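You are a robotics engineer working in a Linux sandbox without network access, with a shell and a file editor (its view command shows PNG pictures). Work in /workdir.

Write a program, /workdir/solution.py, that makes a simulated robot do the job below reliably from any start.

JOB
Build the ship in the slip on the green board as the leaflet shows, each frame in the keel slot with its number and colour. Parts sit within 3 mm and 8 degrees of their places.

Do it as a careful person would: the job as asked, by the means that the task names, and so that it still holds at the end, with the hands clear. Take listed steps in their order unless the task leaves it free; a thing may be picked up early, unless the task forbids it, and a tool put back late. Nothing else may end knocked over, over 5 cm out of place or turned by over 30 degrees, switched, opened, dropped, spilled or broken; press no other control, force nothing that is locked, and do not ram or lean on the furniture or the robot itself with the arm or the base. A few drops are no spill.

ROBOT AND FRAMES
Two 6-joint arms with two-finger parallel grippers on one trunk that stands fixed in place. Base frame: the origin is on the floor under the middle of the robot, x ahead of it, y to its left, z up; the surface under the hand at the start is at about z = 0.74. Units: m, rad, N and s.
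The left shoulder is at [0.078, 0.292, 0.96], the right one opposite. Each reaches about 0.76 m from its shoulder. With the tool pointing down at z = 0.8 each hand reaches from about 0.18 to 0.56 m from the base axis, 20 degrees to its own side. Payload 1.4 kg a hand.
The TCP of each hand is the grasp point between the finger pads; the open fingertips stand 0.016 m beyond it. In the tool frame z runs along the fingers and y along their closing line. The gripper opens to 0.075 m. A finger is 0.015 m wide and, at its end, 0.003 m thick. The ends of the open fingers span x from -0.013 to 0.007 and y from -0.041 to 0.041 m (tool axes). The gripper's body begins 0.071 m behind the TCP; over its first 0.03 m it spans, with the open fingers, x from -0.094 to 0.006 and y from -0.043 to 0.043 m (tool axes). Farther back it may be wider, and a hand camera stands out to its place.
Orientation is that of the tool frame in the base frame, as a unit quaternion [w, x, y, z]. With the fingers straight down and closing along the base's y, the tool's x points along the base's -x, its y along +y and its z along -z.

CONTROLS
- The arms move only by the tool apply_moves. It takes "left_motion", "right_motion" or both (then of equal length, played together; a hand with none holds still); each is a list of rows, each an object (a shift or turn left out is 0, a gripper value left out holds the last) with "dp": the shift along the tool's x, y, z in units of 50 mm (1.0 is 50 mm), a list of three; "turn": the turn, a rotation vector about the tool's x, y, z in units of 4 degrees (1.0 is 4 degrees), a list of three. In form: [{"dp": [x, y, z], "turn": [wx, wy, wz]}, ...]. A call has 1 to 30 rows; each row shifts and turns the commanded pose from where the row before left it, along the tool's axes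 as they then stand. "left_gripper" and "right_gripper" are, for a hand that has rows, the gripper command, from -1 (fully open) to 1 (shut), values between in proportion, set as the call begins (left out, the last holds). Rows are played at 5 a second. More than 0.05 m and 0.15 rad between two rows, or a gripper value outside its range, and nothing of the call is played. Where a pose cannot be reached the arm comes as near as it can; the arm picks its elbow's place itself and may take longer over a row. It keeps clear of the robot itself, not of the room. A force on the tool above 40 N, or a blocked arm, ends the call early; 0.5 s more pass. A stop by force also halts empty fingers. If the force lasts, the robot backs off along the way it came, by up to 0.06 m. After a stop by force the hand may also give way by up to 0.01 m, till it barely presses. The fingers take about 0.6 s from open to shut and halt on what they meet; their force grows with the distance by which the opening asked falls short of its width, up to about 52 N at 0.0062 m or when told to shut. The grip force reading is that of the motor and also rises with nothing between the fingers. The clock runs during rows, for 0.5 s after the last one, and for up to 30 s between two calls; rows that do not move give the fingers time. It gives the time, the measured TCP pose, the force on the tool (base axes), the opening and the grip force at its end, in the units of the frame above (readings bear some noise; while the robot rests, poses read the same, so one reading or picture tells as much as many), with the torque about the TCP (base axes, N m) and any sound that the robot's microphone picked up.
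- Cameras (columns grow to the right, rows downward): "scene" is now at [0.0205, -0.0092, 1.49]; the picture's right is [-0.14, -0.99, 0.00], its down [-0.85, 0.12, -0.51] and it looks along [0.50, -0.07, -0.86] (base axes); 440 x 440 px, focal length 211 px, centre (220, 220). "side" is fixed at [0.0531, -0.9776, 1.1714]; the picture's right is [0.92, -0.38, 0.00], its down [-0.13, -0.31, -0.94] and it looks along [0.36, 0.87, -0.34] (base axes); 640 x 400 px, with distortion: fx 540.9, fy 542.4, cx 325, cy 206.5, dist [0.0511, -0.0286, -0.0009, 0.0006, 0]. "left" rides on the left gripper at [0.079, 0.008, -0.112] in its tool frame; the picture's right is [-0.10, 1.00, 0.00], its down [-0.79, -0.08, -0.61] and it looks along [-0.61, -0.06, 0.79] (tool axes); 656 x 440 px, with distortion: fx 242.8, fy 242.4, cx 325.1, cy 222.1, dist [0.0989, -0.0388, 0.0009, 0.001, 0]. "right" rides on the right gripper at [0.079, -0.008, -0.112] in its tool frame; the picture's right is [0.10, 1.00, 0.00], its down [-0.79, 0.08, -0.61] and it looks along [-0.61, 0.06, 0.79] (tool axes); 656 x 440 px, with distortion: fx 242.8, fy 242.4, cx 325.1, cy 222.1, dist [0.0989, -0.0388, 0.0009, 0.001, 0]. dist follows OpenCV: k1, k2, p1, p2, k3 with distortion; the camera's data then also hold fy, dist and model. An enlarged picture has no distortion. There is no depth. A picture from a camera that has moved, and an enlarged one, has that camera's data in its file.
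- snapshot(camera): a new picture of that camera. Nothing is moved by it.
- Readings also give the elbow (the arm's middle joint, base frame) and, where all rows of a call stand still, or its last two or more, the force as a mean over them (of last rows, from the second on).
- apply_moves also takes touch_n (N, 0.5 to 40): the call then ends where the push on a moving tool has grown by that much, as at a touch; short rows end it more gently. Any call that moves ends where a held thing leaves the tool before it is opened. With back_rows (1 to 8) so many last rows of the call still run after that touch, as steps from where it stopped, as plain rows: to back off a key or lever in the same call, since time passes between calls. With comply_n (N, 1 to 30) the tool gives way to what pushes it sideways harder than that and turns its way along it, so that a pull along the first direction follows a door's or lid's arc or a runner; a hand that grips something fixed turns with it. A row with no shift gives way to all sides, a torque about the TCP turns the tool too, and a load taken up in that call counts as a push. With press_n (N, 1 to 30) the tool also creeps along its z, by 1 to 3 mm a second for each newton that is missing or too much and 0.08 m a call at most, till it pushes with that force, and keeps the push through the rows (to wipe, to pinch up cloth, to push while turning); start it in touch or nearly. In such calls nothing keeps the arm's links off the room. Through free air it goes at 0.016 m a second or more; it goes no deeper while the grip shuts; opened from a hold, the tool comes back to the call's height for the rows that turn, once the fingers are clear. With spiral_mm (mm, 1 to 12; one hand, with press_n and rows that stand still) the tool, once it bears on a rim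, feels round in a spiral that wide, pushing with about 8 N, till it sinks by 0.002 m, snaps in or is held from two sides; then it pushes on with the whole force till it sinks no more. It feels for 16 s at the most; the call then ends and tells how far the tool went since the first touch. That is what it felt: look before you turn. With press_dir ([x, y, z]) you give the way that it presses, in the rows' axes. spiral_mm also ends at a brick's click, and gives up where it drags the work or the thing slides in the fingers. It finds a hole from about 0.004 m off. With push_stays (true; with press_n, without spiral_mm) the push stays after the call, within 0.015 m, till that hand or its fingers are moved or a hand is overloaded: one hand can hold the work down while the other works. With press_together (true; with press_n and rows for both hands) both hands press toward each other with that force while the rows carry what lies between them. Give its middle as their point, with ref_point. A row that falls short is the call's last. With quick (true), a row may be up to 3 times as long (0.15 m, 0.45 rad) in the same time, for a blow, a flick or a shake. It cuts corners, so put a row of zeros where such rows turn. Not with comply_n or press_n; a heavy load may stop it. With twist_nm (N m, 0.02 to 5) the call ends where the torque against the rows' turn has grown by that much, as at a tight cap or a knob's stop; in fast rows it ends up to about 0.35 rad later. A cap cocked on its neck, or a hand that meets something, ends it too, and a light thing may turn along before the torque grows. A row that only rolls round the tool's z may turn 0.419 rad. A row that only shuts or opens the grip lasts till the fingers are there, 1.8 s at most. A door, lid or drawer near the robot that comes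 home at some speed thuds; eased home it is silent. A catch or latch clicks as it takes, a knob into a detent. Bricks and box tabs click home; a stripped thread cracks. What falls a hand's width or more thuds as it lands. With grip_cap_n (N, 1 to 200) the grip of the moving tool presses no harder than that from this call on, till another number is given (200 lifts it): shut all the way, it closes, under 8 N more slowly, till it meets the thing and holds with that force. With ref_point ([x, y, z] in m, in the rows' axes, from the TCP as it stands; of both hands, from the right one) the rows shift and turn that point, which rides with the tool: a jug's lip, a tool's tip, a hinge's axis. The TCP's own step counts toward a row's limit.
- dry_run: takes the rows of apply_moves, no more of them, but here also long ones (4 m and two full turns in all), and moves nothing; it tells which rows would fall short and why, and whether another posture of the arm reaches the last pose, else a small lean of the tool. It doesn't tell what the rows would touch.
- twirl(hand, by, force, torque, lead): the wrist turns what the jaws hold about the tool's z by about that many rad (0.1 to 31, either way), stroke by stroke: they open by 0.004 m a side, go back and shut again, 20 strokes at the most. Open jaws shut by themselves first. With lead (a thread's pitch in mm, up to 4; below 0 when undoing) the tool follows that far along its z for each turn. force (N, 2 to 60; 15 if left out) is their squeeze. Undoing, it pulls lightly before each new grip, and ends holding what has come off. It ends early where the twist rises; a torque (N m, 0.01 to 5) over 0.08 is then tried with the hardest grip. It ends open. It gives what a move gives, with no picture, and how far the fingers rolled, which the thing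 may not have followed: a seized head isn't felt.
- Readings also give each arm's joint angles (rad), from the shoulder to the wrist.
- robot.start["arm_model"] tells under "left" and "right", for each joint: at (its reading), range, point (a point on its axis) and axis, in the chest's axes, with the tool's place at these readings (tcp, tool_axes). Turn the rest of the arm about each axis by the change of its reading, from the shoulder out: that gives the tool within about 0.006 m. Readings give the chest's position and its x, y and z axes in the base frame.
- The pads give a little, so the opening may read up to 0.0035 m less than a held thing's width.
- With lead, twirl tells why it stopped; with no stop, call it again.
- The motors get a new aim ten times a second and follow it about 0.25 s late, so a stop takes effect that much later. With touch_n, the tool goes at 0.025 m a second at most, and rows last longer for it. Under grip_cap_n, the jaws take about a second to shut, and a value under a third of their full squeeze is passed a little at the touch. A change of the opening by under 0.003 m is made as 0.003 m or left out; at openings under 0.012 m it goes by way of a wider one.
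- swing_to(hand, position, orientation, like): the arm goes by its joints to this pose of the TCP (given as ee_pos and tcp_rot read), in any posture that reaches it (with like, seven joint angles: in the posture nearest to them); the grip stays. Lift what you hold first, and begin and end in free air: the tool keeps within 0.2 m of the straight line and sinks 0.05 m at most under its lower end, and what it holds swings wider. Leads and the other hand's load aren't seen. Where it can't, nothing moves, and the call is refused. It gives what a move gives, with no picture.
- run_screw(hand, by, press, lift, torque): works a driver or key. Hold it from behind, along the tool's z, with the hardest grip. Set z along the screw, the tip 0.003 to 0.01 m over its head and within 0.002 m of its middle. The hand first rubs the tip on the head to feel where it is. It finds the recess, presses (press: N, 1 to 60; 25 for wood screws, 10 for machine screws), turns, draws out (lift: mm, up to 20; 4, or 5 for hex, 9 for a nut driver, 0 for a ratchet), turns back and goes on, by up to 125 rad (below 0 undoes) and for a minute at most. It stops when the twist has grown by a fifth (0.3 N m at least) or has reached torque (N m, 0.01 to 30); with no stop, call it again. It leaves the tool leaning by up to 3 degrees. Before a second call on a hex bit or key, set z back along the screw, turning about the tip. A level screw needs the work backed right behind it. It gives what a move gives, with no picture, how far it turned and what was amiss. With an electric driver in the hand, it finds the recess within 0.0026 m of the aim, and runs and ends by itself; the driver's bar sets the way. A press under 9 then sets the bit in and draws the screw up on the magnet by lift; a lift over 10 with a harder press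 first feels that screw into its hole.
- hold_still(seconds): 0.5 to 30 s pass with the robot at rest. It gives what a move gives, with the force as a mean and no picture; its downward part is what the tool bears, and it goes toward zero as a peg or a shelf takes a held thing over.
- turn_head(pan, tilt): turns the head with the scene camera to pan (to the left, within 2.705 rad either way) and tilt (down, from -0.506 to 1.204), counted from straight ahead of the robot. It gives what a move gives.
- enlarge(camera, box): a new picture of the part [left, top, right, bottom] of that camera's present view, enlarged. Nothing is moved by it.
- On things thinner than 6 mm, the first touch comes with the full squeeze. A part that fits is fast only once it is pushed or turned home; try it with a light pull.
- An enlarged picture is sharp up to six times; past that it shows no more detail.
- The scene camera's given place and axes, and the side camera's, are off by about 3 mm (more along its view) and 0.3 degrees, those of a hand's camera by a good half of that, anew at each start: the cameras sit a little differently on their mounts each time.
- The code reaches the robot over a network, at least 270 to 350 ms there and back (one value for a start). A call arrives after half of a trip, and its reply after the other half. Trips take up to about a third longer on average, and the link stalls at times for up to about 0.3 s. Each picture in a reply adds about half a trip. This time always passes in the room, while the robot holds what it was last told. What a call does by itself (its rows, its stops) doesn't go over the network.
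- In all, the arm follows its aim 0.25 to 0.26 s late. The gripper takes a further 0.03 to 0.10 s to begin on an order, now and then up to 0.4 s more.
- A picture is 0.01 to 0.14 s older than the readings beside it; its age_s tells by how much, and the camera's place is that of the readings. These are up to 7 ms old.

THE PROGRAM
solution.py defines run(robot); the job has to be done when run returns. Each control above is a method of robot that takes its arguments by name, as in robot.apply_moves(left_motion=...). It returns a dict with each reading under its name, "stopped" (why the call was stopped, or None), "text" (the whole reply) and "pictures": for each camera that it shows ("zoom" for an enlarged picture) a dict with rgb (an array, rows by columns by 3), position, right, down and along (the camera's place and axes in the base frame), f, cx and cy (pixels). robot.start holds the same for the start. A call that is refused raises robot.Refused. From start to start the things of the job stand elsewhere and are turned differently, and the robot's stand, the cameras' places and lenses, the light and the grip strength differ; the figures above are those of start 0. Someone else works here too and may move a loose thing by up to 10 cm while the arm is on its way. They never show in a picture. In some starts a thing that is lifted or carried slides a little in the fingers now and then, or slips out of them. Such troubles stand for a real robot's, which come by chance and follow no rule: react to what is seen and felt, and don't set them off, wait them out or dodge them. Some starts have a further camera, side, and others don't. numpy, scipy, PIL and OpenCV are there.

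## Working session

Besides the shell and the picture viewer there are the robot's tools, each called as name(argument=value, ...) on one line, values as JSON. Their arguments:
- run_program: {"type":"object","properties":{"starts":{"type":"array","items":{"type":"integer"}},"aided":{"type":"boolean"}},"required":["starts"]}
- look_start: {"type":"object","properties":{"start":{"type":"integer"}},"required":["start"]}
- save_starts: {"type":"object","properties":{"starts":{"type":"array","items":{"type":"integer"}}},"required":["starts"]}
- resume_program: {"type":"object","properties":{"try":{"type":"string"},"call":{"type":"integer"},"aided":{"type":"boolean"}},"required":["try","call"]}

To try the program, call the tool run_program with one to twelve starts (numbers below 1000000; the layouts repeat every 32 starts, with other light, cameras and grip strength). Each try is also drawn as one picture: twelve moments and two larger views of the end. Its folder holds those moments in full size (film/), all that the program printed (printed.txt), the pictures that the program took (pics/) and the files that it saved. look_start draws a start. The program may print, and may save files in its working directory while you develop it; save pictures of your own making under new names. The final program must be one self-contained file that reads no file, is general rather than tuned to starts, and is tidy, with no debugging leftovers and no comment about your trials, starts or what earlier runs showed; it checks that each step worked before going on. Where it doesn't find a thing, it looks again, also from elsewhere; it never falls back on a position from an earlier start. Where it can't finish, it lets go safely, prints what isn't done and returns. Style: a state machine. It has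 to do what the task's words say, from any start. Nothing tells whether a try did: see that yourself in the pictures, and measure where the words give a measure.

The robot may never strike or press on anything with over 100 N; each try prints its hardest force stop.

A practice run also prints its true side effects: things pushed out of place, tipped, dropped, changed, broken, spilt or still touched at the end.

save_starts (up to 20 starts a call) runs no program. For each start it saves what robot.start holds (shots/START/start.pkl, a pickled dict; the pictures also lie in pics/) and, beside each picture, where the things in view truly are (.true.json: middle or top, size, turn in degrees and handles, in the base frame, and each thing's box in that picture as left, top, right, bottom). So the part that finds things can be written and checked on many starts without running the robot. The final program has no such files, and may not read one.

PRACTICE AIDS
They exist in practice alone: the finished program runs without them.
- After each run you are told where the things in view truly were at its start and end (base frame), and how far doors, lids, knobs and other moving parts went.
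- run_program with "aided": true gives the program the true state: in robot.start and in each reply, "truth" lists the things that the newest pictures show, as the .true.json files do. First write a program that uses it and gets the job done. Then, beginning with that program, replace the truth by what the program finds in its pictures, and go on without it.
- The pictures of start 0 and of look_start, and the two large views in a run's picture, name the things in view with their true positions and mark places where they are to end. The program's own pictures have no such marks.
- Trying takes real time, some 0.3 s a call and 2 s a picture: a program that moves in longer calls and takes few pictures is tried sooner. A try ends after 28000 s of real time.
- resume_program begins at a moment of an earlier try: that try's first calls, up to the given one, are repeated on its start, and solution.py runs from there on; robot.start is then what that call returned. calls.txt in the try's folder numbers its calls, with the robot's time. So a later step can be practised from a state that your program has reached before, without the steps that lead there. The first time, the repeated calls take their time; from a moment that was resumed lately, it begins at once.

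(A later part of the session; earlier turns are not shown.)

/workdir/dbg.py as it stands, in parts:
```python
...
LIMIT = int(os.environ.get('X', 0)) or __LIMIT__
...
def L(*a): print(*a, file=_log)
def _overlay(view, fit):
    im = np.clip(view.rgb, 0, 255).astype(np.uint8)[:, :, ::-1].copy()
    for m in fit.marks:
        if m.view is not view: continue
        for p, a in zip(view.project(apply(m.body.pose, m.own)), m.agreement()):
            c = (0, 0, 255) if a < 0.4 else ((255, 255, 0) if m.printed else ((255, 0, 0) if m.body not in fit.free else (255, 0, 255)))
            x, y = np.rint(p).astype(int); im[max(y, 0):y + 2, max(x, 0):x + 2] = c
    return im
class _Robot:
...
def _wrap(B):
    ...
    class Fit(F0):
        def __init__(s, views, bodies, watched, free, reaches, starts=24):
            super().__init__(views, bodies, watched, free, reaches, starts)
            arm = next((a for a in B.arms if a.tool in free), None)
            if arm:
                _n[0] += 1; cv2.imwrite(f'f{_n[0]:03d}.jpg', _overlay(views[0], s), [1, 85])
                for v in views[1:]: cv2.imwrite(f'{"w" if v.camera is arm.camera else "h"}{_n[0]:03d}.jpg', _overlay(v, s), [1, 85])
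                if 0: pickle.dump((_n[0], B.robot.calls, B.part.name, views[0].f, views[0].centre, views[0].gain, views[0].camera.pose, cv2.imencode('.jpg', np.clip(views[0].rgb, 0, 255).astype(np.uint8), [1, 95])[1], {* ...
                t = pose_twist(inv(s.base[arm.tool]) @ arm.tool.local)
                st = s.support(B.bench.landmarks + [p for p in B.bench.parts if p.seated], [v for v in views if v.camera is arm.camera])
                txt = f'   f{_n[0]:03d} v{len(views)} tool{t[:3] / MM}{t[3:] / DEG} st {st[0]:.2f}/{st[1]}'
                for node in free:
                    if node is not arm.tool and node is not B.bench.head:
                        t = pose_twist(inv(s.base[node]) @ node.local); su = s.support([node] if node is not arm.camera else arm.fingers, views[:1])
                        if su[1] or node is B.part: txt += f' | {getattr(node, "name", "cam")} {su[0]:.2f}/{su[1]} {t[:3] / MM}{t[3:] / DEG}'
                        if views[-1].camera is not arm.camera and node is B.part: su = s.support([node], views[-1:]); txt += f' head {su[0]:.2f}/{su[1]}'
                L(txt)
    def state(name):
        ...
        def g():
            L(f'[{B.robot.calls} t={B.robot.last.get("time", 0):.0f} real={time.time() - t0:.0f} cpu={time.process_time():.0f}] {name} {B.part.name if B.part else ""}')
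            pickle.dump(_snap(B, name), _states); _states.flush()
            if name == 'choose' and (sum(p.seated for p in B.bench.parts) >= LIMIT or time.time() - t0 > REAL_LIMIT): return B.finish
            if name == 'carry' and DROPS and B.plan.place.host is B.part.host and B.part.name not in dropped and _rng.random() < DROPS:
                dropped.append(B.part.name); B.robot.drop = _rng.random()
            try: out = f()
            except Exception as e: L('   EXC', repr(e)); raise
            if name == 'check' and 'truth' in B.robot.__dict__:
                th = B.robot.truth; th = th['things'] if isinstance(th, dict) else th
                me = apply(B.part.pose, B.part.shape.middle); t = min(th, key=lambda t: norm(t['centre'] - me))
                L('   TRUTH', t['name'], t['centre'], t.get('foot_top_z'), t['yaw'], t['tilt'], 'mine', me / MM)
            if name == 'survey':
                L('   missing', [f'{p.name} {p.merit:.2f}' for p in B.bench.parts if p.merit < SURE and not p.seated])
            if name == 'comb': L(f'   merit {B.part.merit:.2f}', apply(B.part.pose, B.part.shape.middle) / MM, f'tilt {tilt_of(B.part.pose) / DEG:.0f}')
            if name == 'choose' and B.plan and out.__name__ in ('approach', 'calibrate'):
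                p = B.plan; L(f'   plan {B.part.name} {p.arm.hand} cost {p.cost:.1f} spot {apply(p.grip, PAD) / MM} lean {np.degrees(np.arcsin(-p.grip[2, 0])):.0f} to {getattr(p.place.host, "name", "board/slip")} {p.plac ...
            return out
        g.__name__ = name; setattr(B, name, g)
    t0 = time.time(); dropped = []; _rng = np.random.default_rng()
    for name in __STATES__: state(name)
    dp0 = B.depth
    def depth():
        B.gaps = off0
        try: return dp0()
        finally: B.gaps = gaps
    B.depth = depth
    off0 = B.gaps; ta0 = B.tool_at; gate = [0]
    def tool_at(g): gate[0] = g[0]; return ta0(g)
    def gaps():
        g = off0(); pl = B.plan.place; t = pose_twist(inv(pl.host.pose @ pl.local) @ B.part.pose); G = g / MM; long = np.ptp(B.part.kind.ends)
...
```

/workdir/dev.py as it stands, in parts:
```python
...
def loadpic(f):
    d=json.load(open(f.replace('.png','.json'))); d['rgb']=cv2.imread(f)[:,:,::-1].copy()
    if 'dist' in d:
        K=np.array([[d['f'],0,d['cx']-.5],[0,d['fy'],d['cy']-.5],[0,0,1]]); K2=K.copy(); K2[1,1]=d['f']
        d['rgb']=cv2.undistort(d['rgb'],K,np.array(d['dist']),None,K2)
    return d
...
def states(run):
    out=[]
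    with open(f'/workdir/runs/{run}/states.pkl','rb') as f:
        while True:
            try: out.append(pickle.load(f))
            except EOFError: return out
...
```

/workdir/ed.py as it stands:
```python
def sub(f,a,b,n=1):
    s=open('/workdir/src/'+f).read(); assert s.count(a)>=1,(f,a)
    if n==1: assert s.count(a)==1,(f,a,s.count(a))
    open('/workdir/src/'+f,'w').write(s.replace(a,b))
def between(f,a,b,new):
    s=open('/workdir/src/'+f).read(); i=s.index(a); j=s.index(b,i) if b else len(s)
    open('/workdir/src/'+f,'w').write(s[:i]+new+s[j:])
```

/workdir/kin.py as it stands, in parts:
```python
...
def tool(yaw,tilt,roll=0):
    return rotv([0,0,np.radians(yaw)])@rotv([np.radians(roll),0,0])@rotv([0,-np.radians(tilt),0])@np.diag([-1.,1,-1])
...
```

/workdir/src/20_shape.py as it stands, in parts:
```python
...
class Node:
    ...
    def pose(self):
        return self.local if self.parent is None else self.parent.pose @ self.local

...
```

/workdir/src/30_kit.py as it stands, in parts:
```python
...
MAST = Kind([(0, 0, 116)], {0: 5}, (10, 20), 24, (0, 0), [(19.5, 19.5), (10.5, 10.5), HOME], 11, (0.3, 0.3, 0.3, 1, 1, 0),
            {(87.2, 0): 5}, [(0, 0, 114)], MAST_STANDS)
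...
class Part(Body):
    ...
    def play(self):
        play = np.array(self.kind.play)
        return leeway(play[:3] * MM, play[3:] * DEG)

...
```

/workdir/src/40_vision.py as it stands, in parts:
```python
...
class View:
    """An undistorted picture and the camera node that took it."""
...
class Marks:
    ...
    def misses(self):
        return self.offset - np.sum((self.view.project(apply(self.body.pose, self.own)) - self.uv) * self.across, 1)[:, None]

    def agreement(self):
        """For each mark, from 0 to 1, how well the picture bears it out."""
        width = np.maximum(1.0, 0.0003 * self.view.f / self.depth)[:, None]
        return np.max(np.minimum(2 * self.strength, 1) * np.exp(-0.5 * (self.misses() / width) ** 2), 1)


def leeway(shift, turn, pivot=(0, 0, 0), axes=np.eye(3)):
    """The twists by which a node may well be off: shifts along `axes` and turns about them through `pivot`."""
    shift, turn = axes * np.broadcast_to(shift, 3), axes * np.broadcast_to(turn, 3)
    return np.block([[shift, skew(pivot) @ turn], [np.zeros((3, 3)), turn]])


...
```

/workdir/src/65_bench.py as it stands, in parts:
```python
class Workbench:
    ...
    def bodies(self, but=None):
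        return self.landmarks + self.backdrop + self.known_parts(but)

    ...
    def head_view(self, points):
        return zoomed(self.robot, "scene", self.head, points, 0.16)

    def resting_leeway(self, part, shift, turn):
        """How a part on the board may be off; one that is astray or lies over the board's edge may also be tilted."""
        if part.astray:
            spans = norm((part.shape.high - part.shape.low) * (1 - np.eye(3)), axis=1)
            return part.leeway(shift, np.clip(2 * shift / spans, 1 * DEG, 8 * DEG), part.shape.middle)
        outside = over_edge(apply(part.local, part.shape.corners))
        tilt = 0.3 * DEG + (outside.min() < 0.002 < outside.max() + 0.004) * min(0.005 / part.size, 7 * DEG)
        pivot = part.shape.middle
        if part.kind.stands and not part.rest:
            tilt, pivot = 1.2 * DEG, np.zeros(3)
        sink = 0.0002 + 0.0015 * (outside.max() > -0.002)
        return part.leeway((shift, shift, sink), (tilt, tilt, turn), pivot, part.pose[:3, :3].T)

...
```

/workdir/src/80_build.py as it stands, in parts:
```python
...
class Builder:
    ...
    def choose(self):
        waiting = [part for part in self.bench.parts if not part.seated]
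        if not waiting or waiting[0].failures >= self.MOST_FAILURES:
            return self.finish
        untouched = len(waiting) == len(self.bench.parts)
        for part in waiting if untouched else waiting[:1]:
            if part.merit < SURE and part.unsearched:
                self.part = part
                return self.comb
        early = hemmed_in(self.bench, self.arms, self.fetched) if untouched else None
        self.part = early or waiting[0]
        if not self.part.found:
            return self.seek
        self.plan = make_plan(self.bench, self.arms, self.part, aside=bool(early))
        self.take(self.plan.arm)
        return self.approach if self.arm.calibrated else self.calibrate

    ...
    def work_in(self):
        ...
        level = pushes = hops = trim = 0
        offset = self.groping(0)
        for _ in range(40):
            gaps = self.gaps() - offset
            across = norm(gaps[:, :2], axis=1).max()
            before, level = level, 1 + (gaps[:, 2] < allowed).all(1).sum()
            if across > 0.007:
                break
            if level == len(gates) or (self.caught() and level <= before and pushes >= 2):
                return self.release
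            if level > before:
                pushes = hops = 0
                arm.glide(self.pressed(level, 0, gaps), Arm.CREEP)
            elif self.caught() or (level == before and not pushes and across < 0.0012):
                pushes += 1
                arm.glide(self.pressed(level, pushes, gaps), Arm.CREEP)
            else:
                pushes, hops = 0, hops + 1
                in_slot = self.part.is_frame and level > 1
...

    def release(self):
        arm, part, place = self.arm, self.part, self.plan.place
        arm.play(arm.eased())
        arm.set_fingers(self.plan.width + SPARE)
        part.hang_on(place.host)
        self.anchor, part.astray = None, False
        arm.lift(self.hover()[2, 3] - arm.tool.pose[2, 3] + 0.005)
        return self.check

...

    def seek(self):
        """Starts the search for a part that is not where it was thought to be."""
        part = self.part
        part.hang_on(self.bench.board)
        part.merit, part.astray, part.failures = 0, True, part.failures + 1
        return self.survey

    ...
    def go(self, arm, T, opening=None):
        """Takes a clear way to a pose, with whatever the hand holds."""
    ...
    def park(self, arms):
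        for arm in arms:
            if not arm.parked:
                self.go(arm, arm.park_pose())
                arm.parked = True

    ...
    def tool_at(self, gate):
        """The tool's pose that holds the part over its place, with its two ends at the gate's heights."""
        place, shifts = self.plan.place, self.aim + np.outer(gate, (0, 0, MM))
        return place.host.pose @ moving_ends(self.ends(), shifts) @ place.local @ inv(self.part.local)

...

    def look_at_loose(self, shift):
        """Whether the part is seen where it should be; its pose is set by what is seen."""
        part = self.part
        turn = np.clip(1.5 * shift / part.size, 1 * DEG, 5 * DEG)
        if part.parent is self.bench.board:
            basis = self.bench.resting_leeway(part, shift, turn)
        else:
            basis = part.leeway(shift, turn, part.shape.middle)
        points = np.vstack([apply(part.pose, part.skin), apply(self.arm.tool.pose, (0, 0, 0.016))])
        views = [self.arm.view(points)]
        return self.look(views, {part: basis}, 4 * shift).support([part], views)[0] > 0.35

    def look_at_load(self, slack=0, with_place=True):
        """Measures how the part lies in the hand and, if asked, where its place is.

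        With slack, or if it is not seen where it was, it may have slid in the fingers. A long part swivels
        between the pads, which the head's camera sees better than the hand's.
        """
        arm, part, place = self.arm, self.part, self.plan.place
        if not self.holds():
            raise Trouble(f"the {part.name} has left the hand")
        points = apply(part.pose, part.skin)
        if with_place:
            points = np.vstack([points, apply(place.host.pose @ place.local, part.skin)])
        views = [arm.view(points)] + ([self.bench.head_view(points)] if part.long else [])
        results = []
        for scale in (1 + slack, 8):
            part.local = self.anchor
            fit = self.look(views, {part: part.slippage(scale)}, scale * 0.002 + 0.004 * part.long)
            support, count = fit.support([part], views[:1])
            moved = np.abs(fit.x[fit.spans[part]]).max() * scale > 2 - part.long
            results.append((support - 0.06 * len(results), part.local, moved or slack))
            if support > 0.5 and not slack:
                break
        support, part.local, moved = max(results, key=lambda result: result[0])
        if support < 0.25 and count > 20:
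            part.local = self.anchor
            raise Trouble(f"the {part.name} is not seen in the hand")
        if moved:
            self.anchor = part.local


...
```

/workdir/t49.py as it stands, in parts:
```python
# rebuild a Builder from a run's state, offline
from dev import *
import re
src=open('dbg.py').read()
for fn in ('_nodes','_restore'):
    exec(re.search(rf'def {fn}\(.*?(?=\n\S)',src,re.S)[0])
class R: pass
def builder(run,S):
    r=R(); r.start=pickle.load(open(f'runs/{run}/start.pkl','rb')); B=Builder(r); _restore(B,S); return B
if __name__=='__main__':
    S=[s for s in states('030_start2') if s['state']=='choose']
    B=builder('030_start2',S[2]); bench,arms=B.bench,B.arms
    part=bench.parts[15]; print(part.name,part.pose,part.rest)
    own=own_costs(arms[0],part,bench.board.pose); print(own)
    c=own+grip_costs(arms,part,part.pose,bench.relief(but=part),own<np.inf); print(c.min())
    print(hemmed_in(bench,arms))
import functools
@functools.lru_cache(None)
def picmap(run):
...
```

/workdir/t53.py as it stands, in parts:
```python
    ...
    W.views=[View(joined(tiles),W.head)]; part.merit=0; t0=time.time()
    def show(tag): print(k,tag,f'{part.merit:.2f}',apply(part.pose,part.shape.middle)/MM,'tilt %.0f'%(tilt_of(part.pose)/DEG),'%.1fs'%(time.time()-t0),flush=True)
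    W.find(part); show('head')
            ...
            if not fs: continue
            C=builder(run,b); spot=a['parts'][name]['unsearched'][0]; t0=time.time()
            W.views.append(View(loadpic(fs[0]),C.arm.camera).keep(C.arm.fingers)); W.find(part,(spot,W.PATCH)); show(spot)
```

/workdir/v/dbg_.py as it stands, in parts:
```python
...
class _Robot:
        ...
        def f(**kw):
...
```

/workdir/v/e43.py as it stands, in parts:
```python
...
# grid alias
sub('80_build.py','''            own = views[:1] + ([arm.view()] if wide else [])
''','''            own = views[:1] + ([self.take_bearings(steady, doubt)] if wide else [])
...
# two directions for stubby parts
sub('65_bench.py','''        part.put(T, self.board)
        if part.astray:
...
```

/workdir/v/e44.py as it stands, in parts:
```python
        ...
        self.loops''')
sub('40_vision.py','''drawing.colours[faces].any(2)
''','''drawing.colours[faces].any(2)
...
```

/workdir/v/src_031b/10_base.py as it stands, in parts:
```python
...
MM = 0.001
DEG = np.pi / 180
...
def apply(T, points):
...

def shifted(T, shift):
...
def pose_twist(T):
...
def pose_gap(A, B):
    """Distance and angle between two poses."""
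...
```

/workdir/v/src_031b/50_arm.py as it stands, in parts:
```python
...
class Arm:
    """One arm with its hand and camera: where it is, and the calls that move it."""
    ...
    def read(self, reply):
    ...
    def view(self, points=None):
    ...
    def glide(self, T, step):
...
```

View /workdir/v/o.png

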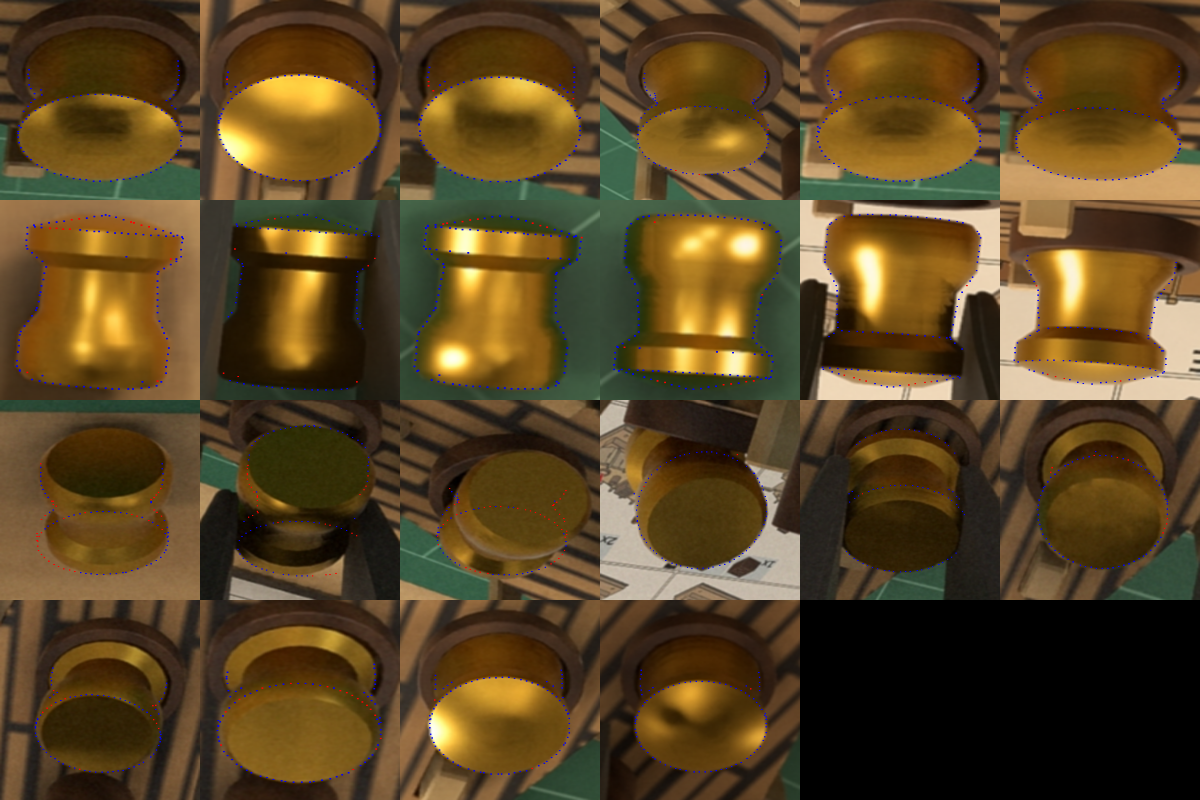

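```bash
cd /workdir && sed -i "s/'tilt %.0f'%(tilt_of(part.pose)\/DEG),'%.1fs'/'axis',part.pose[:3,2],'%.1fs'/; s/spot=a\['parts'\]\[name\]\['unsearched'\]\[0\]/spot=a['parts'][name]['unsearched'][0]/" t53.py && (python3 t53.py 031_start25 capstan 0 > v/a.txt & python3 t53.py 031_start23 capstan 0; wait; cat v/a.txt); tail -n 30 runs/031_start25/printed.txt; ls runs/031_start25 | grep -v jpg
```

```text
0 head 0.96 [ 326.24 -437.56  748.57] axis [-0.1 -1.  -0. ] 5.0s
0 [-0.15 -0.45] 1.01 [ 326.41 -457.89  748.83] axis [-0.09 -1.    0.  ] 1.8s
0 [-0.14 -0.42] 1.19 [ 326.17 -457.77  748.94] axis [-0.09 -1.    0.  ] 1.2s
0 [ 0.07 -0.42] 1.19 [ 326.17 -457.77  748.94] axis [-0.09 -1.    0.  ] 1.6s
0 [-0.14 -0.22] 1.19 [ 326.17 -457.77  748.94] axis [-0.09 -1.    0.  ] 1.7s
0 [ 0.07 -0.22] 1.19 [ 326.17 -457.77  748.94] axis [-0.09 -1.    0.  ] 2.2s
0 [-0.14 -0.02] 1.19 [ 326.17 -457.77  748.94] axis [-0.09 -1.    0.  ] 2.1s
0 [ 0.07 -0.02] 1.19 [ 326.17 -457.77  748.94] axis [-0.09 -1.    0.  ] 2.2s
0 [-0.14  0.18] 1.19 [ 326.17 -457.77  748.94] axis [-0.09 -1.    0.  ] 2.4s
0 [0.07 0.18] 1.19 [ 326.17 -457.77  748.94] axis [-0.09 -1.    0.  ] 2.1s
0 [-0.14  0.38] 1.19 [ 326.17 -457.77  748.94] axis [-0.09 -1.    0.  ] 2.5s
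0 [0.07 0.38] 1.19 [ 326.17 -457.77  748.94] axis [-0.09 -1.    0.  ] 2.3s
0 head 1.19 [ 619.14 -257.96  745.78] axis [ 1.    0.04 -0.  ] 5.3s
0 [ 0.14 -0.27] 1.19 [ 618.19 -257.01  747.04] axis [ 1.    0.04 -0.  ] 1.1s
check: the capstan sits 1.2 mm and 13.4 degrees off
check: the aft mast sits 3.6 mm and 3.0 degrees off
The ship is built.
calls.txt
film
film.png
log.txt
looks.pkl
moves.pkl
pics
printed.txt
solution.py
start.pkl
states.pkl
```

```bash
cd /workdir && cat > v/e45.py <<'EOF'
from ed import *
sub('40_vision.py','''        """For each mark, from 0 to 1, how well the picture bears it out."""
        width = np.maximum(1.0, 0.0003 * self.view.f / self.depth)[:, None]
        return np.max(np.minimum(2 * self.strength, 1) * np.exp(-0.5 * (self.misses() / width) ** 2), 1)
''','''        """For each mark, how well the picture bears it out, beyond what chance does for a shiny body; 1 at best."""
        width, chance = np.maximum(1.0, 0.0003 * self.view.f / self.depth)[:, None], 0.35 * self.body.shape.shiny
        best = np.max(np.minimum(2 * self.strength, 1) * np.exp(-0.5 * (self.misses() / width) ** 2), 1)
        return (best - chance) / (1 - chance)
''')
between('80_build.py','    def look_at_loose(self','    def look_at_load','''    def look_at_loose(self, shift):
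        """Whether the part is seen where it should be; its pose is set by what is seen."""
        part, expected = self.part, self.part.local
        views = [self.arm.view(np.vstack([apply(part.pose, part.skin), apply(self.arm.tool.pose, (0, 0, 0.016))]))]
        if part.parent is self.bench.board:
            leeways = [self.bench.resting_leeway(part, shift, np.clip(1.5 * shift / part.size, 1 * DEG, 5 * DEG))]
        else:
            turn = np.clip(2 * shift / norm(part.shape.high - part.shape.low), 1.5 * DEG, 4 * DEG)
            leeways = [scale * part.leeway(0.7 * shift, turn, np.zeros(3)) for scale in (1, 3)]
        results = []
        for index, basis in enumerate(leeways):
            part.local = expected
            support = self.look(views, {part: basis}, 4 * shift * (1 + index)).support([part], views)[0]
            results.append((support - 0.06 * index, part.local))
            if support > 0.6:
                break
        support, part.local = max(results, key=lambda result: result[0])
        return support > 0.35

''')
EOF
python3 v/e45.py; cat > t59.py <<'EOF'
# replay the checks offline: t59.py RUN...
from t49 import *
for run in sys.argv[1:]:
  SS=states(run); pm=picmap(run); out=[]
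  for a,b in zip(SS,SS[1:]):
    if a['state']=='check':
        pics=[loadpic(pm[n]) for n in range(a['calls']+1,b['calls']+1) if n in pm]
        B=builder(run,b); arm,W,part=B.arm,B.bench,B.part; part.seated=False; place=B.plan.place
        if place.host is not part.host or not pics: continue
        old=part.local; part.local=place.local; part.parent=place.host
        arm.view=lambda points=None: View(pics[0] if points is not None else pics[-1],arm.camera)
        l0=B.look; su=[]
        def look(v,s,r): f=l0(v,s,r); su.append('%.2f'%f.support([part],v)[0]); return f
        B.look=look; seen=B.look_at_loose(0.0015); m=pose(part.shape.middle); sh,tu=pose_gap(part.local@m,place.local@m)
        out.append(f"{part.name.replace('frame ','')} {'/'.join(su)} {sh/MM:.1f}mm {tu/DEG:.0f}d"+('' if b['state']=='choose' else ' <'+b['state']+'>'))
  print(run,'; '.join(out),flush=True)
EOF
python3 t59.py 031_start25 031_start27 031_start19 > v/a.txt & python3 t59.py 031_start17 031_start22 031_start18; wait; cat v/a.txt
```

```text
031_start17 keel 0.67 0.2mm 0d; 1 0.66 0.1mm 0d; 2 0.74 0.1mm 1d; 3 0.69 0.2mm 1d; 4 0.69 0.4mm 1d; 5 0.81 0.3mm 1d; 6 0.72 0.3mm 1d; 7 0.74 0.2mm 1d; 8 0.73 0.3mm 0d; 9 0.74 0.2mm 1d; aft deck 0.71 0.2mm 0d; fore deck 0.69 0.9mm 0d; deckhouse 0.63 1.8mm 1d <recover>; deckhouse 0.89 0.5mm 0d; grating 0.97 0.4mm 0d; far cask 0.88 0.4mm 1d; near cask 0.69 0.3mm 1d; capstan 0.91 0.5mm 0d; aft mast 0.80 0.7mm 0d; fore mast 0.82 1.6mm 1d
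031_start22 keel 0.73 0.5mm 0d; 1 0.68 0.2mm 0d; 2 0.70 0.4mm 1d; 3 0.72 0.2mm 0d; 4 0.73 0.7mm 0d; 5 0.74 0.6mm 1d; 6 0.75 1.0mm 0d; 7 0.72 1.3mm 1d; 8 0.66 0.3mm 0d; 9 0.72 0.3mm 0d; aft deck 0.78 0.9mm 0d; fore deck 0.69 0.6mm 0d; deckhouse 0.92 0.3mm 0d; grating 0.97 0.4mm 0d; far cask 0.83 0.5mm 1d; near cask 0.65 0.3mm 1d; capstan 0.78 0.4mm 1d; aft mast 0.77 1.0mm 0d; fore mast 0.75 1.2mm 0d
031_start18 keel 0.68 0.2mm 0d; 1 0.66 0.2mm 3d; 2 0.65 0.2mm 1d; 3 0.75 0.3mm 0d; 4 0.69 0.6mm 0d; 5 0.64 0.4mm 0d; 6 0.72 1.0mm 0d; 7 0.67 0.6mm 1d; 8 0.84 0.8mm 1d; 9 0.61 0.5mm 0d; aft deck 0.75 0.5mm 0d; fore deck 0.67 0.3mm 0d; deckhouse 0.73 1.1mm 2d; grating 0.99 0.4mm 0d; far cask 0.82 0.6mm 0d; near cask 0.72 0.4mm 1d; capstan 0.90 0.6mm 0d; aft mast 0.74 0.8mm 0d; fore mast 0.69 3.4mm 3d
031_start25 keel 0.71 0.2mm 0d; 1 0.60 0.2mm 0d; 2 0.69 0.3mm 0d; 3 0.74 0.3mm 0d; 4 0.69 0.2mm 0d; 5 0.72 0.3mm 0d; 6 0.71 0.3mm 1d; 7 0.70 0.2mm 0d; 8 0.75 0.6mm 1d; 9 0.65 0.2mm 1d; aft deck 0.77 0.3mm 0d; fore deck 0.74 0.6mm 0d; deckhouse 0.93 0.3mm 0d; grating 0.97 0.4mm 0d; far cask 0.86 0.2mm 1d; near cask 0.73 0.5mm 2d; capstan 0.20/-0.06 3.3mm 8d <seek>; capstan 0.62 1.3mm 4d <recover>; capstan 0.57/0.43 1.0mm 2d; aft mast 0.50/0.76 4.3mm 3d <recover>; aft mast 0.78 3.9mm 3d <seek>; aft mast 0.31/0.73 3.9mm 3d <seek>; aft mast 0.56/0.76 4.2mm 3d; fore mast 0.79 3.2mm 2d
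031_start27 keel 0.71 0.2mm 0d; 1 0.65 0.3mm 1d; 2 0.75 0.4mm 0d; 3 0.80 0.2mm 0d; 4 0.69 0.2mm 0d; 5 0.70 0.2mm 0d; 6 0.76 0.1mm 1d; 7 0.77 0.3mm 0d; 8 0.73 0.5mm 1d; 9 0.68 0.4mm 1d; aft deck 0.78 0.5mm 1d; fore deck 0.69 0.3mm 0d; deckhouse 0.86 0.6mm 1d; grating 0.97 0.4mm 0d; far cask 0.79 0.2mm 1d <seek>; far cask 0.77 0.6mm 2d; near cask 0.66 0.2mm 2d; capstan 0.87 0.8mm 0d; aft mast 0.73 1.0mm 0d; fore mast 0.74 0.7mm 1d
031_start19 keel 0.67 1.2mm 0d; 1 0.62 0.2mm 0d; 2 0.71 0.4mm 1d; 3 0.69 0.4mm 1d; 4 0.71 0.6mm 1d; 5 0.74 0.5mm 0d; 6 0.75 0.3mm 0d; 7 0.67 0.4mm 0d; 8 0.72 0.6mm 1d; 9 0.63 0.2mm 0d; aft deck 0.79 0.7mm 0d; fore deck 0.71 0.4mm 0d; deckhouse 0.85 0.3mm 1d; grating 0.98 0.6mm 0d; far cask 0.62 0.3mm 1d; near cask 0.89 0.6mm 0d; capstan 0.88 0.8mm 0d; aft mast 0.77 0.7mm 0d; fore mast 0.49/0.81 4.1mm 3d
```

```bash
cd /workdir && for s in 18 19 17 22; do echo "== $s"; ./lg 031_start$s | sed -n '/line_up fore mast/,$p' | sed 's/ real=[0-9]* cpu=[0-9]*//g; s/ st 0.* | keel/ keel/; s/| cam[^|]*//' | cut -c1-230 | head -14; done
```

```text
== 18
[611 t=1332] line_up fore mast
 f264 v1 tool[0.1 1.7 0.][-0.1 0. -0.2] keel 0.61/19 [0. -0.1 -0.][0. 0.1 0.] | fore deck 0.79/128 [-0.5 0.4 0.1][0. -0.3 -0.1] | fore mast 0.67/85 [-0.9 -0.3 0.2][-0.2 0.5 0.]
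 gate 19.5 f264 [-2.8 1.2 18.] r[-0.2 0.8 0.5] aim [-0.9 -0.4] d [-0.1 0.1 1.2] F [-0.9 0. -0.6] w 4.6
 f265 v1 tool[0.2 0.4 -0.][0.1 -0. 0.1] keel 0.67/18 [-0. 0. -0.][0. 0.1 -0.] | fore deck 0.77/132 [-0.6 0.4 0.2][0. -0.2 -0.1] | fore mast 0.67/85 [-0.4 -0.3 0.3][-0.2 0.2 -0.]
 gate 19.5 f265 [-1.5 -0.4 15.7] r[-0.3 0.1 -0.] aim [-0.9 -0.4] d [-0. -0.4 2.6] F [-2.2 -1.1 -1.3] w 4.9
[615 t=1347] work_in fore mast
 f266 v1 tool[-0.1 0.3 -0.4][0. -0.1 -0.1] keel 0.59/19 [-0. 0.1 -0.][0. 2. -0.] | fore deck 0.76/132 [-0.5 0.4 0.3][0.1 -0.1 -0.1] | fore mast 0.69/85 [-1.6 -0.5 0.3][-0.3 0.8 0.]
 gate 10.5 f266 [-1.2 0.6 15.5] r[-0.1 -2.3 0.1] aim [-0.9 -0.4] d [-1.5 -0.9 -4.6] F [1.5 -0.4 0.6] w 4.6
 f267 v1 tool[0.2 0.4 -0.][-0. 0. -0.] keel 0.63/19 [-0. 0. -0.][0. 2. -0.] | fore deck 0.76/131 [-0.4 0.3 0.3][0.1 0.6 -0.1] | fore mast 0.71/82 [-1.3 -0.4 0.5][-0.2 0.7 0.]
 gate 10.5 f267 [3.7 -0.4 15.6] r[0.3 -1.8 0.1] aim [-0.4 -0.6] d [-2.4 0.7 -4.9] F [2.5 1.3 3.3] w 4.6
 f268 v1 tool[0.5 -0.2 0.2][0.1 0.1 0.1] keel 0.62/19 [0. 0. -0.][-0. 0.9 0.] | fore deck 0.75/139 [-0.4 -0.1 0.3][0. 0.2 -0.1] | fore mast 0.65/85 [-0.4 -0.1 0.5][-0.1 0.2 -0.]
 gate 10.5 f268 [1.3 0.1 10.3] r[0.1 0.9 -0.2] aim [-2.1 -0.4] d [-1.1 -0.1 -0.1] F [1.9 0.2 0.9] w 4.9
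 f269 v1 tool[-0.1 -0.5 -0.1][0.1 -0.1 0.] keel 0.59/19 [-0. 0. -0.][-0. 1. -0.] | fore deck 0.68/145 [-0.5 -0.4 0.3][0.1 0.2 -0.1] | fore mast 0.60/81 [-0.6 -0.1 0.6][-0.1 0.3 -0.]
 gate -2 f269 [0.6 0.2 -0.4] r[0.6 -0.5 -0.1] aim [-2.1 -0.4] d [-3.8 -0.4 -1.3] F [0.5 0.4 0.9] w 4.9
== 19
[574 t=1228] line_up fore mast
 f246 v1 tool[0.3 1.4 0.5][-0.1 -0.1 -0.2] keel 0.67/52 [-0. -0. 0.][0. 0.1 -0.] | fore deck 0.73/136 [0. -0.1 -0.4][0.1 -0.4 0.4] | fore mast 0.79/84 [-0.2 0.1 -0.][0. 0.1 -0.]
 gate 19.5 f246 [-2. 2.4 16.1] r[0.2 0.2 0.3] aim [-1. -0.1] d [-0.1 -0.4 1.9] F [1.2 0.4 1.2] w 4.8
 f247 v1 tool[0.1 0.8 -0.2][0.2 0. -0.] keel 0.73/49 [0. 0. -0.][0. -0.1 0.] | fore deck 0.75/129 [0. -0. -0.5][0.1 -0.2 0.4] | fore mast 0.82/85 [-0.3 0. -0.][-0. 0.1 -0.]
 gate 19.5 f247 [-1.3 -0.2 18.6] r[-0.3 0.2 0.] aim [-1. -0.1] d [0. -0. 0.9] F [1.3 0.3 1.3] w 4.8
[578 t=1242] work_in fore mast
 f248 v1 tool[-0. 0.1 -0.1][0. -0. 0.] keel 0.69/62 [-0. 0. -0.1][0. 2.2 -0.] | fore deck 0.76/142 [-0. -0. -0.4][0. -0.2 0.3] | fore mast 0.84/80 [-0.2 0.1 0.][0. 0.1 0.]
 gate 10.5 f248 [-1.9 -0.2 16.2] r[-0.7 -2.9 0.] aim [-1. -0.1] d [-0.5 0.3 -5.6] F [0.5 -0.3 4.3] w 4.8
 f249 v1 tool[0.2 -0.1 -0.3][0. 0.1 -0.] keel 0.67/56 [0. 0.1 -0.1][0. 1.7 0.] | fore deck 0.69/137 [0.1 0. -0.4][0. -0.1 0.4] | fore mast 0.81/80 [-0.1 0. -0.][0. 0. 0.]
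 gate 10.5 f249 [-0.1 -0.3 10.7] r[-0. 0.6 -0.1] aim [-0.2 -0.] d [-0.1 -0.3 0.] F [0.4 1. 0.6] w 4.8
 f250 v1 tool[0. 0.1 0.2][-0.1 -0.1 0.] keel 0.72/52 [0. 0. -0.][0. 1.5 -0.] | fore deck 0.73/157 [0.1 0. -0.4][0. -0.2 0.3] | fore mast 0.82/82 [0.1 0. -0.][-0. -0.1 -0.]
 gate -2 f250 [0.3 -0.2 0.2] r[0.1 -0.4 -0.2] aim [-0.2 -0.] d [-1.8 0.4 -2.5] F [2.9 -0.8 4.4] w 4.8
[584 t=1257] release fore mast
[587 t=1264] check fore mast
== 17
[633 t=1444] line_up fore mast
 f276 v1 tool[-0. 1.2 -0.1][-0.1 -0.1 -0.] keel 0.70/36 [-0. -0.1 -0.][0. 0.3 -0.] | fore deck 0.74/108 [0.1 -0.2 0.1][0.1 -0.2 0.3] | fore mast 0.85/85 [-0. -0. 0.][-0. -0. -0.]
 gate 19.5 f276 [-0.9 1.3 21.2] r[0. 0.1 -0.1] aim [-1. -0.1] d [-0.1 -0. -1.1] F [0.9 0.8 0.] w 4.5
 f277 v1 tool[-0. 0.1 -0.2][0.1 0. -0.1] keel 0.72/40 [-0. 0. -0.1][0. 0.5 0.] | fore deck 0.74/107 [-0. -0.2 0.1][0.1 -0.3 0.3] | fore mast 0.80/85 [-0. 0. -0.][0. -0. -0.]
 gate 19.5 f277 [-2.4 -1.4 17.5] r[-0.1 0.2 -0.1] aim [-1. -0.1] d [0.3 0.6 1.5] F [0.3 1.3 0.8] w 4.5
 f278 v1 tool[0.1 0.2 -0.1][-0. -0. -0.] keel 0.67/41 [0. 0. -0.][0. 0.3 -0.] | fore deck 0.78/113 [0. -0.2 0.1][0.1 -0.2 0.3] | fore mast 0.86/83 [0. -0. 0.][-0. -0. 0.]
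 gate 19.5 f278 [-1.5 -0.8 18.8] r[-0.1 0.3 -0.1] aim [-1. -0.1] d [0.3 0.4 0.6] F [0.5 -0.3 1.4] w 4.5
[639 t=1464] work_in fore mast
 f279 v1 tool[0. -0.1 0.1][0. -0.1 -0.1] keel 0.69/45 [-0. 0. -0.][0. 2.8 -0.] | fore deck 0.77/124 [-0. -0.2 0.2][0. -0.1 0.3] | fore mast 0.77/81 [-0.5 0.1 0.1][0. 0.2 -0.]
 gate 10.5 f279 [-2.5 -0.8 16.] r[-0.8 -3.1 -0.1] aim [-1. -0.1] d [-0.7 0.6 -5.6] F [3.9 0.2 4.4] w 4.5
 f280 v1 tool[0.5 -0. 0.1][0.1 0.1 0.1] keel 0.65/52 [0. -0. -0.][0. 2.2 0.] | fore deck 0.71/120 [0.1 -0.2 0.2][0. -0.1 0.3] | fore mast 0.79/83 [0. 0. 0.][-0. -0.1 0.]
 gate 10.5 f280 [0.1 0.2 7.9] r[0.3 0.6 -0.3] aim [0. 0.3] d [0.1 0.3 2.2] F [2.7 0.4 1.4] w 4.5
 f281 v1 tool[-0. -0. -0.2][0. -0.1 0.1] keel 0.66/47 [-0. 0.1 -0.][0. 2.4 0.] | fore deck 0.73/134 [0.1 -0.2 0.2][0. -0.2 0.3] | fore mast 0.81/81 [0.2 0. 0.][0. -0.1 -0.]
 gate -2 f281 [-0.1 0.7 -0.2] r[0.2 -0.4 0.] aim [0. 0.3] d [-2. -0.1 -1.6] F [1.1 0.1 2.2] w 4.5
== 22
[581 t=1220] line_up fore mast
 f257 v1 tool[0.4 1.5 0.1][0. 0.1 -0.1] keel 0.76/46 [-0. -0. -0.][0. -0.2 0.] | fore deck 0.71/118 [-0.3 -0.4 -0.][0.1 0.1 0.2] | fore mast 0.75/86 [0. -0.1 0.1][-0. -0. 0.]
 gate 19.5 f257 [-1.8 1.2 15.8] r[0. -0.1 0.1] aim [-1. -0.3] d [-0.2 0.1 2.4] F [2.2 0.2 0.5] w 4.3
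 f258 v1 tool[0.1 0.3 -0.1][-0.1 -0.1 -0.] keel 0.69/42 [-0. 0. -0.][0. -0.4 -0.] | fore deck 0.72/108 [-0.4 -0.5 0.][0.1 -0.1 0.2] | fore mast 0.73/85 [-0.4 -0. 0.][0. 0.2 0.]
 gate 19.5 f258 [-1.8 0.2 19.1] r[-0. 0.7 0.2] aim [-1. -0.3] d [0.4 -0.3 0.2] F [0.9 0.7 0.] w 4.3
[585 t=1235] work_in fore mast
 f259 v1 tool[0.3 0.2 0.9][0. 0. 0.1] keel 0.64/43 [-0. 0.1 0.][0. -1.3 0.] | fore deck 0.70/120 [-0.3 -0.4 -0.][0. -0.1 0.2] | fore mast 0.67/80 [-0.1 -0. 0.][0. 0.1 0.]
 gate 10.5 f259 [0.2 -0.2 7.7] r[-0. 1.1 0.1] aim [-1. -0.3] d [-0.6 -0.1 1.9] F [1.1 0.4 0.8] w 4.3
 f260 v1 tool[-0.5 -0.5 -0.9][0.2 -0.2 0.1] keel 0.74/51 [0. 0.1 -0.][0. -1. -0.] | fore deck 0.72/124 [-0.3 -0.5 -0.][0. -0.5 0.2] | fore mast 0.69/82 [0.1 -0. 0.][0. -0. 0.]
 gate -2 f260 [0.5 0. -0.2] r[0.4 -0.3 0.] aim [-1. -0.3] d [-3. -0.7 -0.7] F [2.2 0.1 1.9] w 4.3
[589 t=1242] release fore mast
[592 t=1250] check fore mast
 f261 v1 tool[0.2 0.8 -0.5][-0.1 0.1 -0.1] keel 0.73/47 [0. -0. -0.][0. -0.4 0.] | fore deck 0.72/122 [-0.4 -0.4 0.][0.1 -0. 0.2] | fore mast 0.76/95 [1. 0.1 -0.2][-0.1 0.1 0.]
[593 t=1250] choose fore mast
```

```bash
cd /workdir && cat > v/e46.py <<'EOF'
from ed import *
sub('80_build.py','''        if not waiting or waiting[0].failures >= self.MOST_FAILURES:
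            return self.finish
''','''        if not waiting:
            return self.inspect
        if waiting[0].failures >= self.MOST_FAILURES:
            return self.finish
''')
sub('80_build.py','''pushes >= 2):
                return self.release
''','''pushes >= 2):
                return self.straighten if self.part.kind is MAST and self.plan.place.host is self.part.host else self.release
''')
sub('80_build.py','''    def release(self):''','''    def straighten(self):
        """Pressing may have canted the ship in its slip. It is drawn upright by the mast before that is let go."""
        arm, keel = self.arm, self.bench.parts[0]
        self.aim, trim = np.zeros((2, 3)), np.zeros(3)
        for attempt in range(6):
            keel.local = keel.seat
            goal = self.tool_at((0, 0))
            miss = (goal - arm.tool.pose)[:3, 3] * (1, 1, 0)
            if attempt and norm(miss) < 0.0006 + 0.0001 * attempt:
                break
            trim = np.clip(trim + 0.8 * miss * bool(attempt), -0.004, 0.004)
            arm.glide(shifted(goal, trim), Arm.CREEP / 2)
            self.look_at_load()
        return self.release

    def release(self):''')
sub('80_build.py','''    def seek(self):''','''    def inspect(self):
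        """With the hands clear, looks whether the masts still stand plumb. One that leans is to be set right."""
        self.park(self.arms)
        for mast in (part for part in self.bench.parts if part.kind is MAST):
            sway = self.bench.sway(mast)
            if sway > 0.0025:
                print(f"inspect: the {mast.name} leans by {sway / MM:.1f} mm")
                mast.seated, mast.failures = False, mast.failures + 1
                return self.choose
        return self.finish

    def seek(self):''')
sub('65_bench.py','''    def resting_leeway(''','''    def sway(self, mast):
        """How far the head sees a mast's middle from its place, on the ship as it stands or as it should stand."""
        keel = self.parts[0]
        keel.local, mast.local = keel.seat, mast.seat
        plumb = mast.middle
        view = self.head_view(np.vstack([apply(mast.pose, mast.shape.corners), apply(mast.host.pose, mast.host.skin)]))
        free = {self.head: leeway(0.0005, 0.03 * DEG), keel: keel.play(), mast: mast.leeway(0.0003, 2 * DEG, np.zeros(3))}
        fit = Fit([view], self.bodies(), self.landmarks + self.parts, free, [0.012, 0.003, 0.0015], 80)
        if fit.support([mast])[0] < 0.3:
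            return np.inf
        return max(norm(mast.middle - place) for place in (plumb, apply(mast.host.pose @ mast.seat, mast.shape.middle)))

    def resting_leeway(''')
EOF
python3 v/e46.py
python3 - <<'EOF'
s=open('/workdir/dbg.py').read()
s=s.replace("if name == 'choose' and (sum(p.seated for p in B.bench.parts) >= LIMIT or","if name == 'choose' and (sum(p.seated for p in B.bench.parts) >= LIMIT + (LIMIT == 19) or")
s=s.replace("            if arm:\n                _n[0] += 1;","""            if not arm and views and views[0].camera is B.bench.head and B.bench.parts[0] in free:
                _n[0] += 1; cv2.imwrite(f'f{_n[0]:03d}.jpg', _overlay(views[0], s), [1, 85])
                L(f'   f{_n[0]:03d} head', *[f'| {getattr(n, "name", "cam")} {s.support([n])[0]:.2f}/{s.support([n])[1]} {pose_twist(inv(s.base[n]) @ n.local) / np.repeat([MM, DEG], 3)}' for n in free])
            if arm and len(free) > 1:
                _n[0] += 1;""")
s=s.replace("    dp0 = B.depth\n","""    sw0 = B.bench.sway
    def sway(m): out = sw0(m); L(f'   SWAY {m.name} {out / MM:.1f}'); return out
    B.bench.sway = sway
    tb0 = B.take_bearings
    def take_bearings(*a):
        T = B.arm.tool.local; v = tb0(*a); d = (B.arm.tool.local - T)[:3, 3] / MM
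        if norm(d) > 8: L('   BEARINGS', d)
        return v
    B.take_bearings = take_bearings
    dp0 = B.depth
""")
open('/workdir/dbg.py','w').write(s)
EOF
python3 - <<'EOF'
from t49 import *
for r in ('031_start19','031_start16'): print(r,[(s['calls'],s['state'],s['part']) for s in states(r) if s['state']=='choose'][-9:])
EOF
tail -5 runs/031_start19/calls.txt; sed -n '1,12p' runs/031_start19/calls.txt | cut -c1-150
```

```text
031_start19 [(391, 'choose', 'aft deck'), (433, 'choose', 'fore deck'), (454, 'choose', 'deckhouse'), (475, 'choose', 'grating'), (495, 'choose', 'far cask'), (518, 'choose', 'near cask'), (539, 'choose', 'capstan'), (562, 'choose', 'aft mast'), (588, 'choose', 'fore mast')]
031_start16 [(395, 'choose', 'aft deck'), (427, 'choose', 'fore deck'), (429, 'choose', 'deckhouse'), (431, 'choose', 'deckhouse'), (433, 'choose', 'deckhouse'), (435, 'choose', 'deckhouse'), (437, 'choose', 'deckhouse'), (439, 'choose', 'deckhouse'), (441, 'choose', 'deckhouse')]
585 1259.6 s apply_moves
586 1261.4 s apply_moves
587 1264.2 s apply_moves
588 1264.5 s enlarge
589 1269.4 s apply_moves
1 3.0 s swing_to
2 4.6 s apply_moves
3 6.7 s swing_to
4 8.3 s apply_moves
5 9.8 s turn_head
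6 10.1 s enlarge
7 11.7 s turn_head
8 12.0 s enlarge
9 12.5 s enlarge
10 12.9 s enlarge
11 13.4 s enlarge
12 13.8 s enlarge
```

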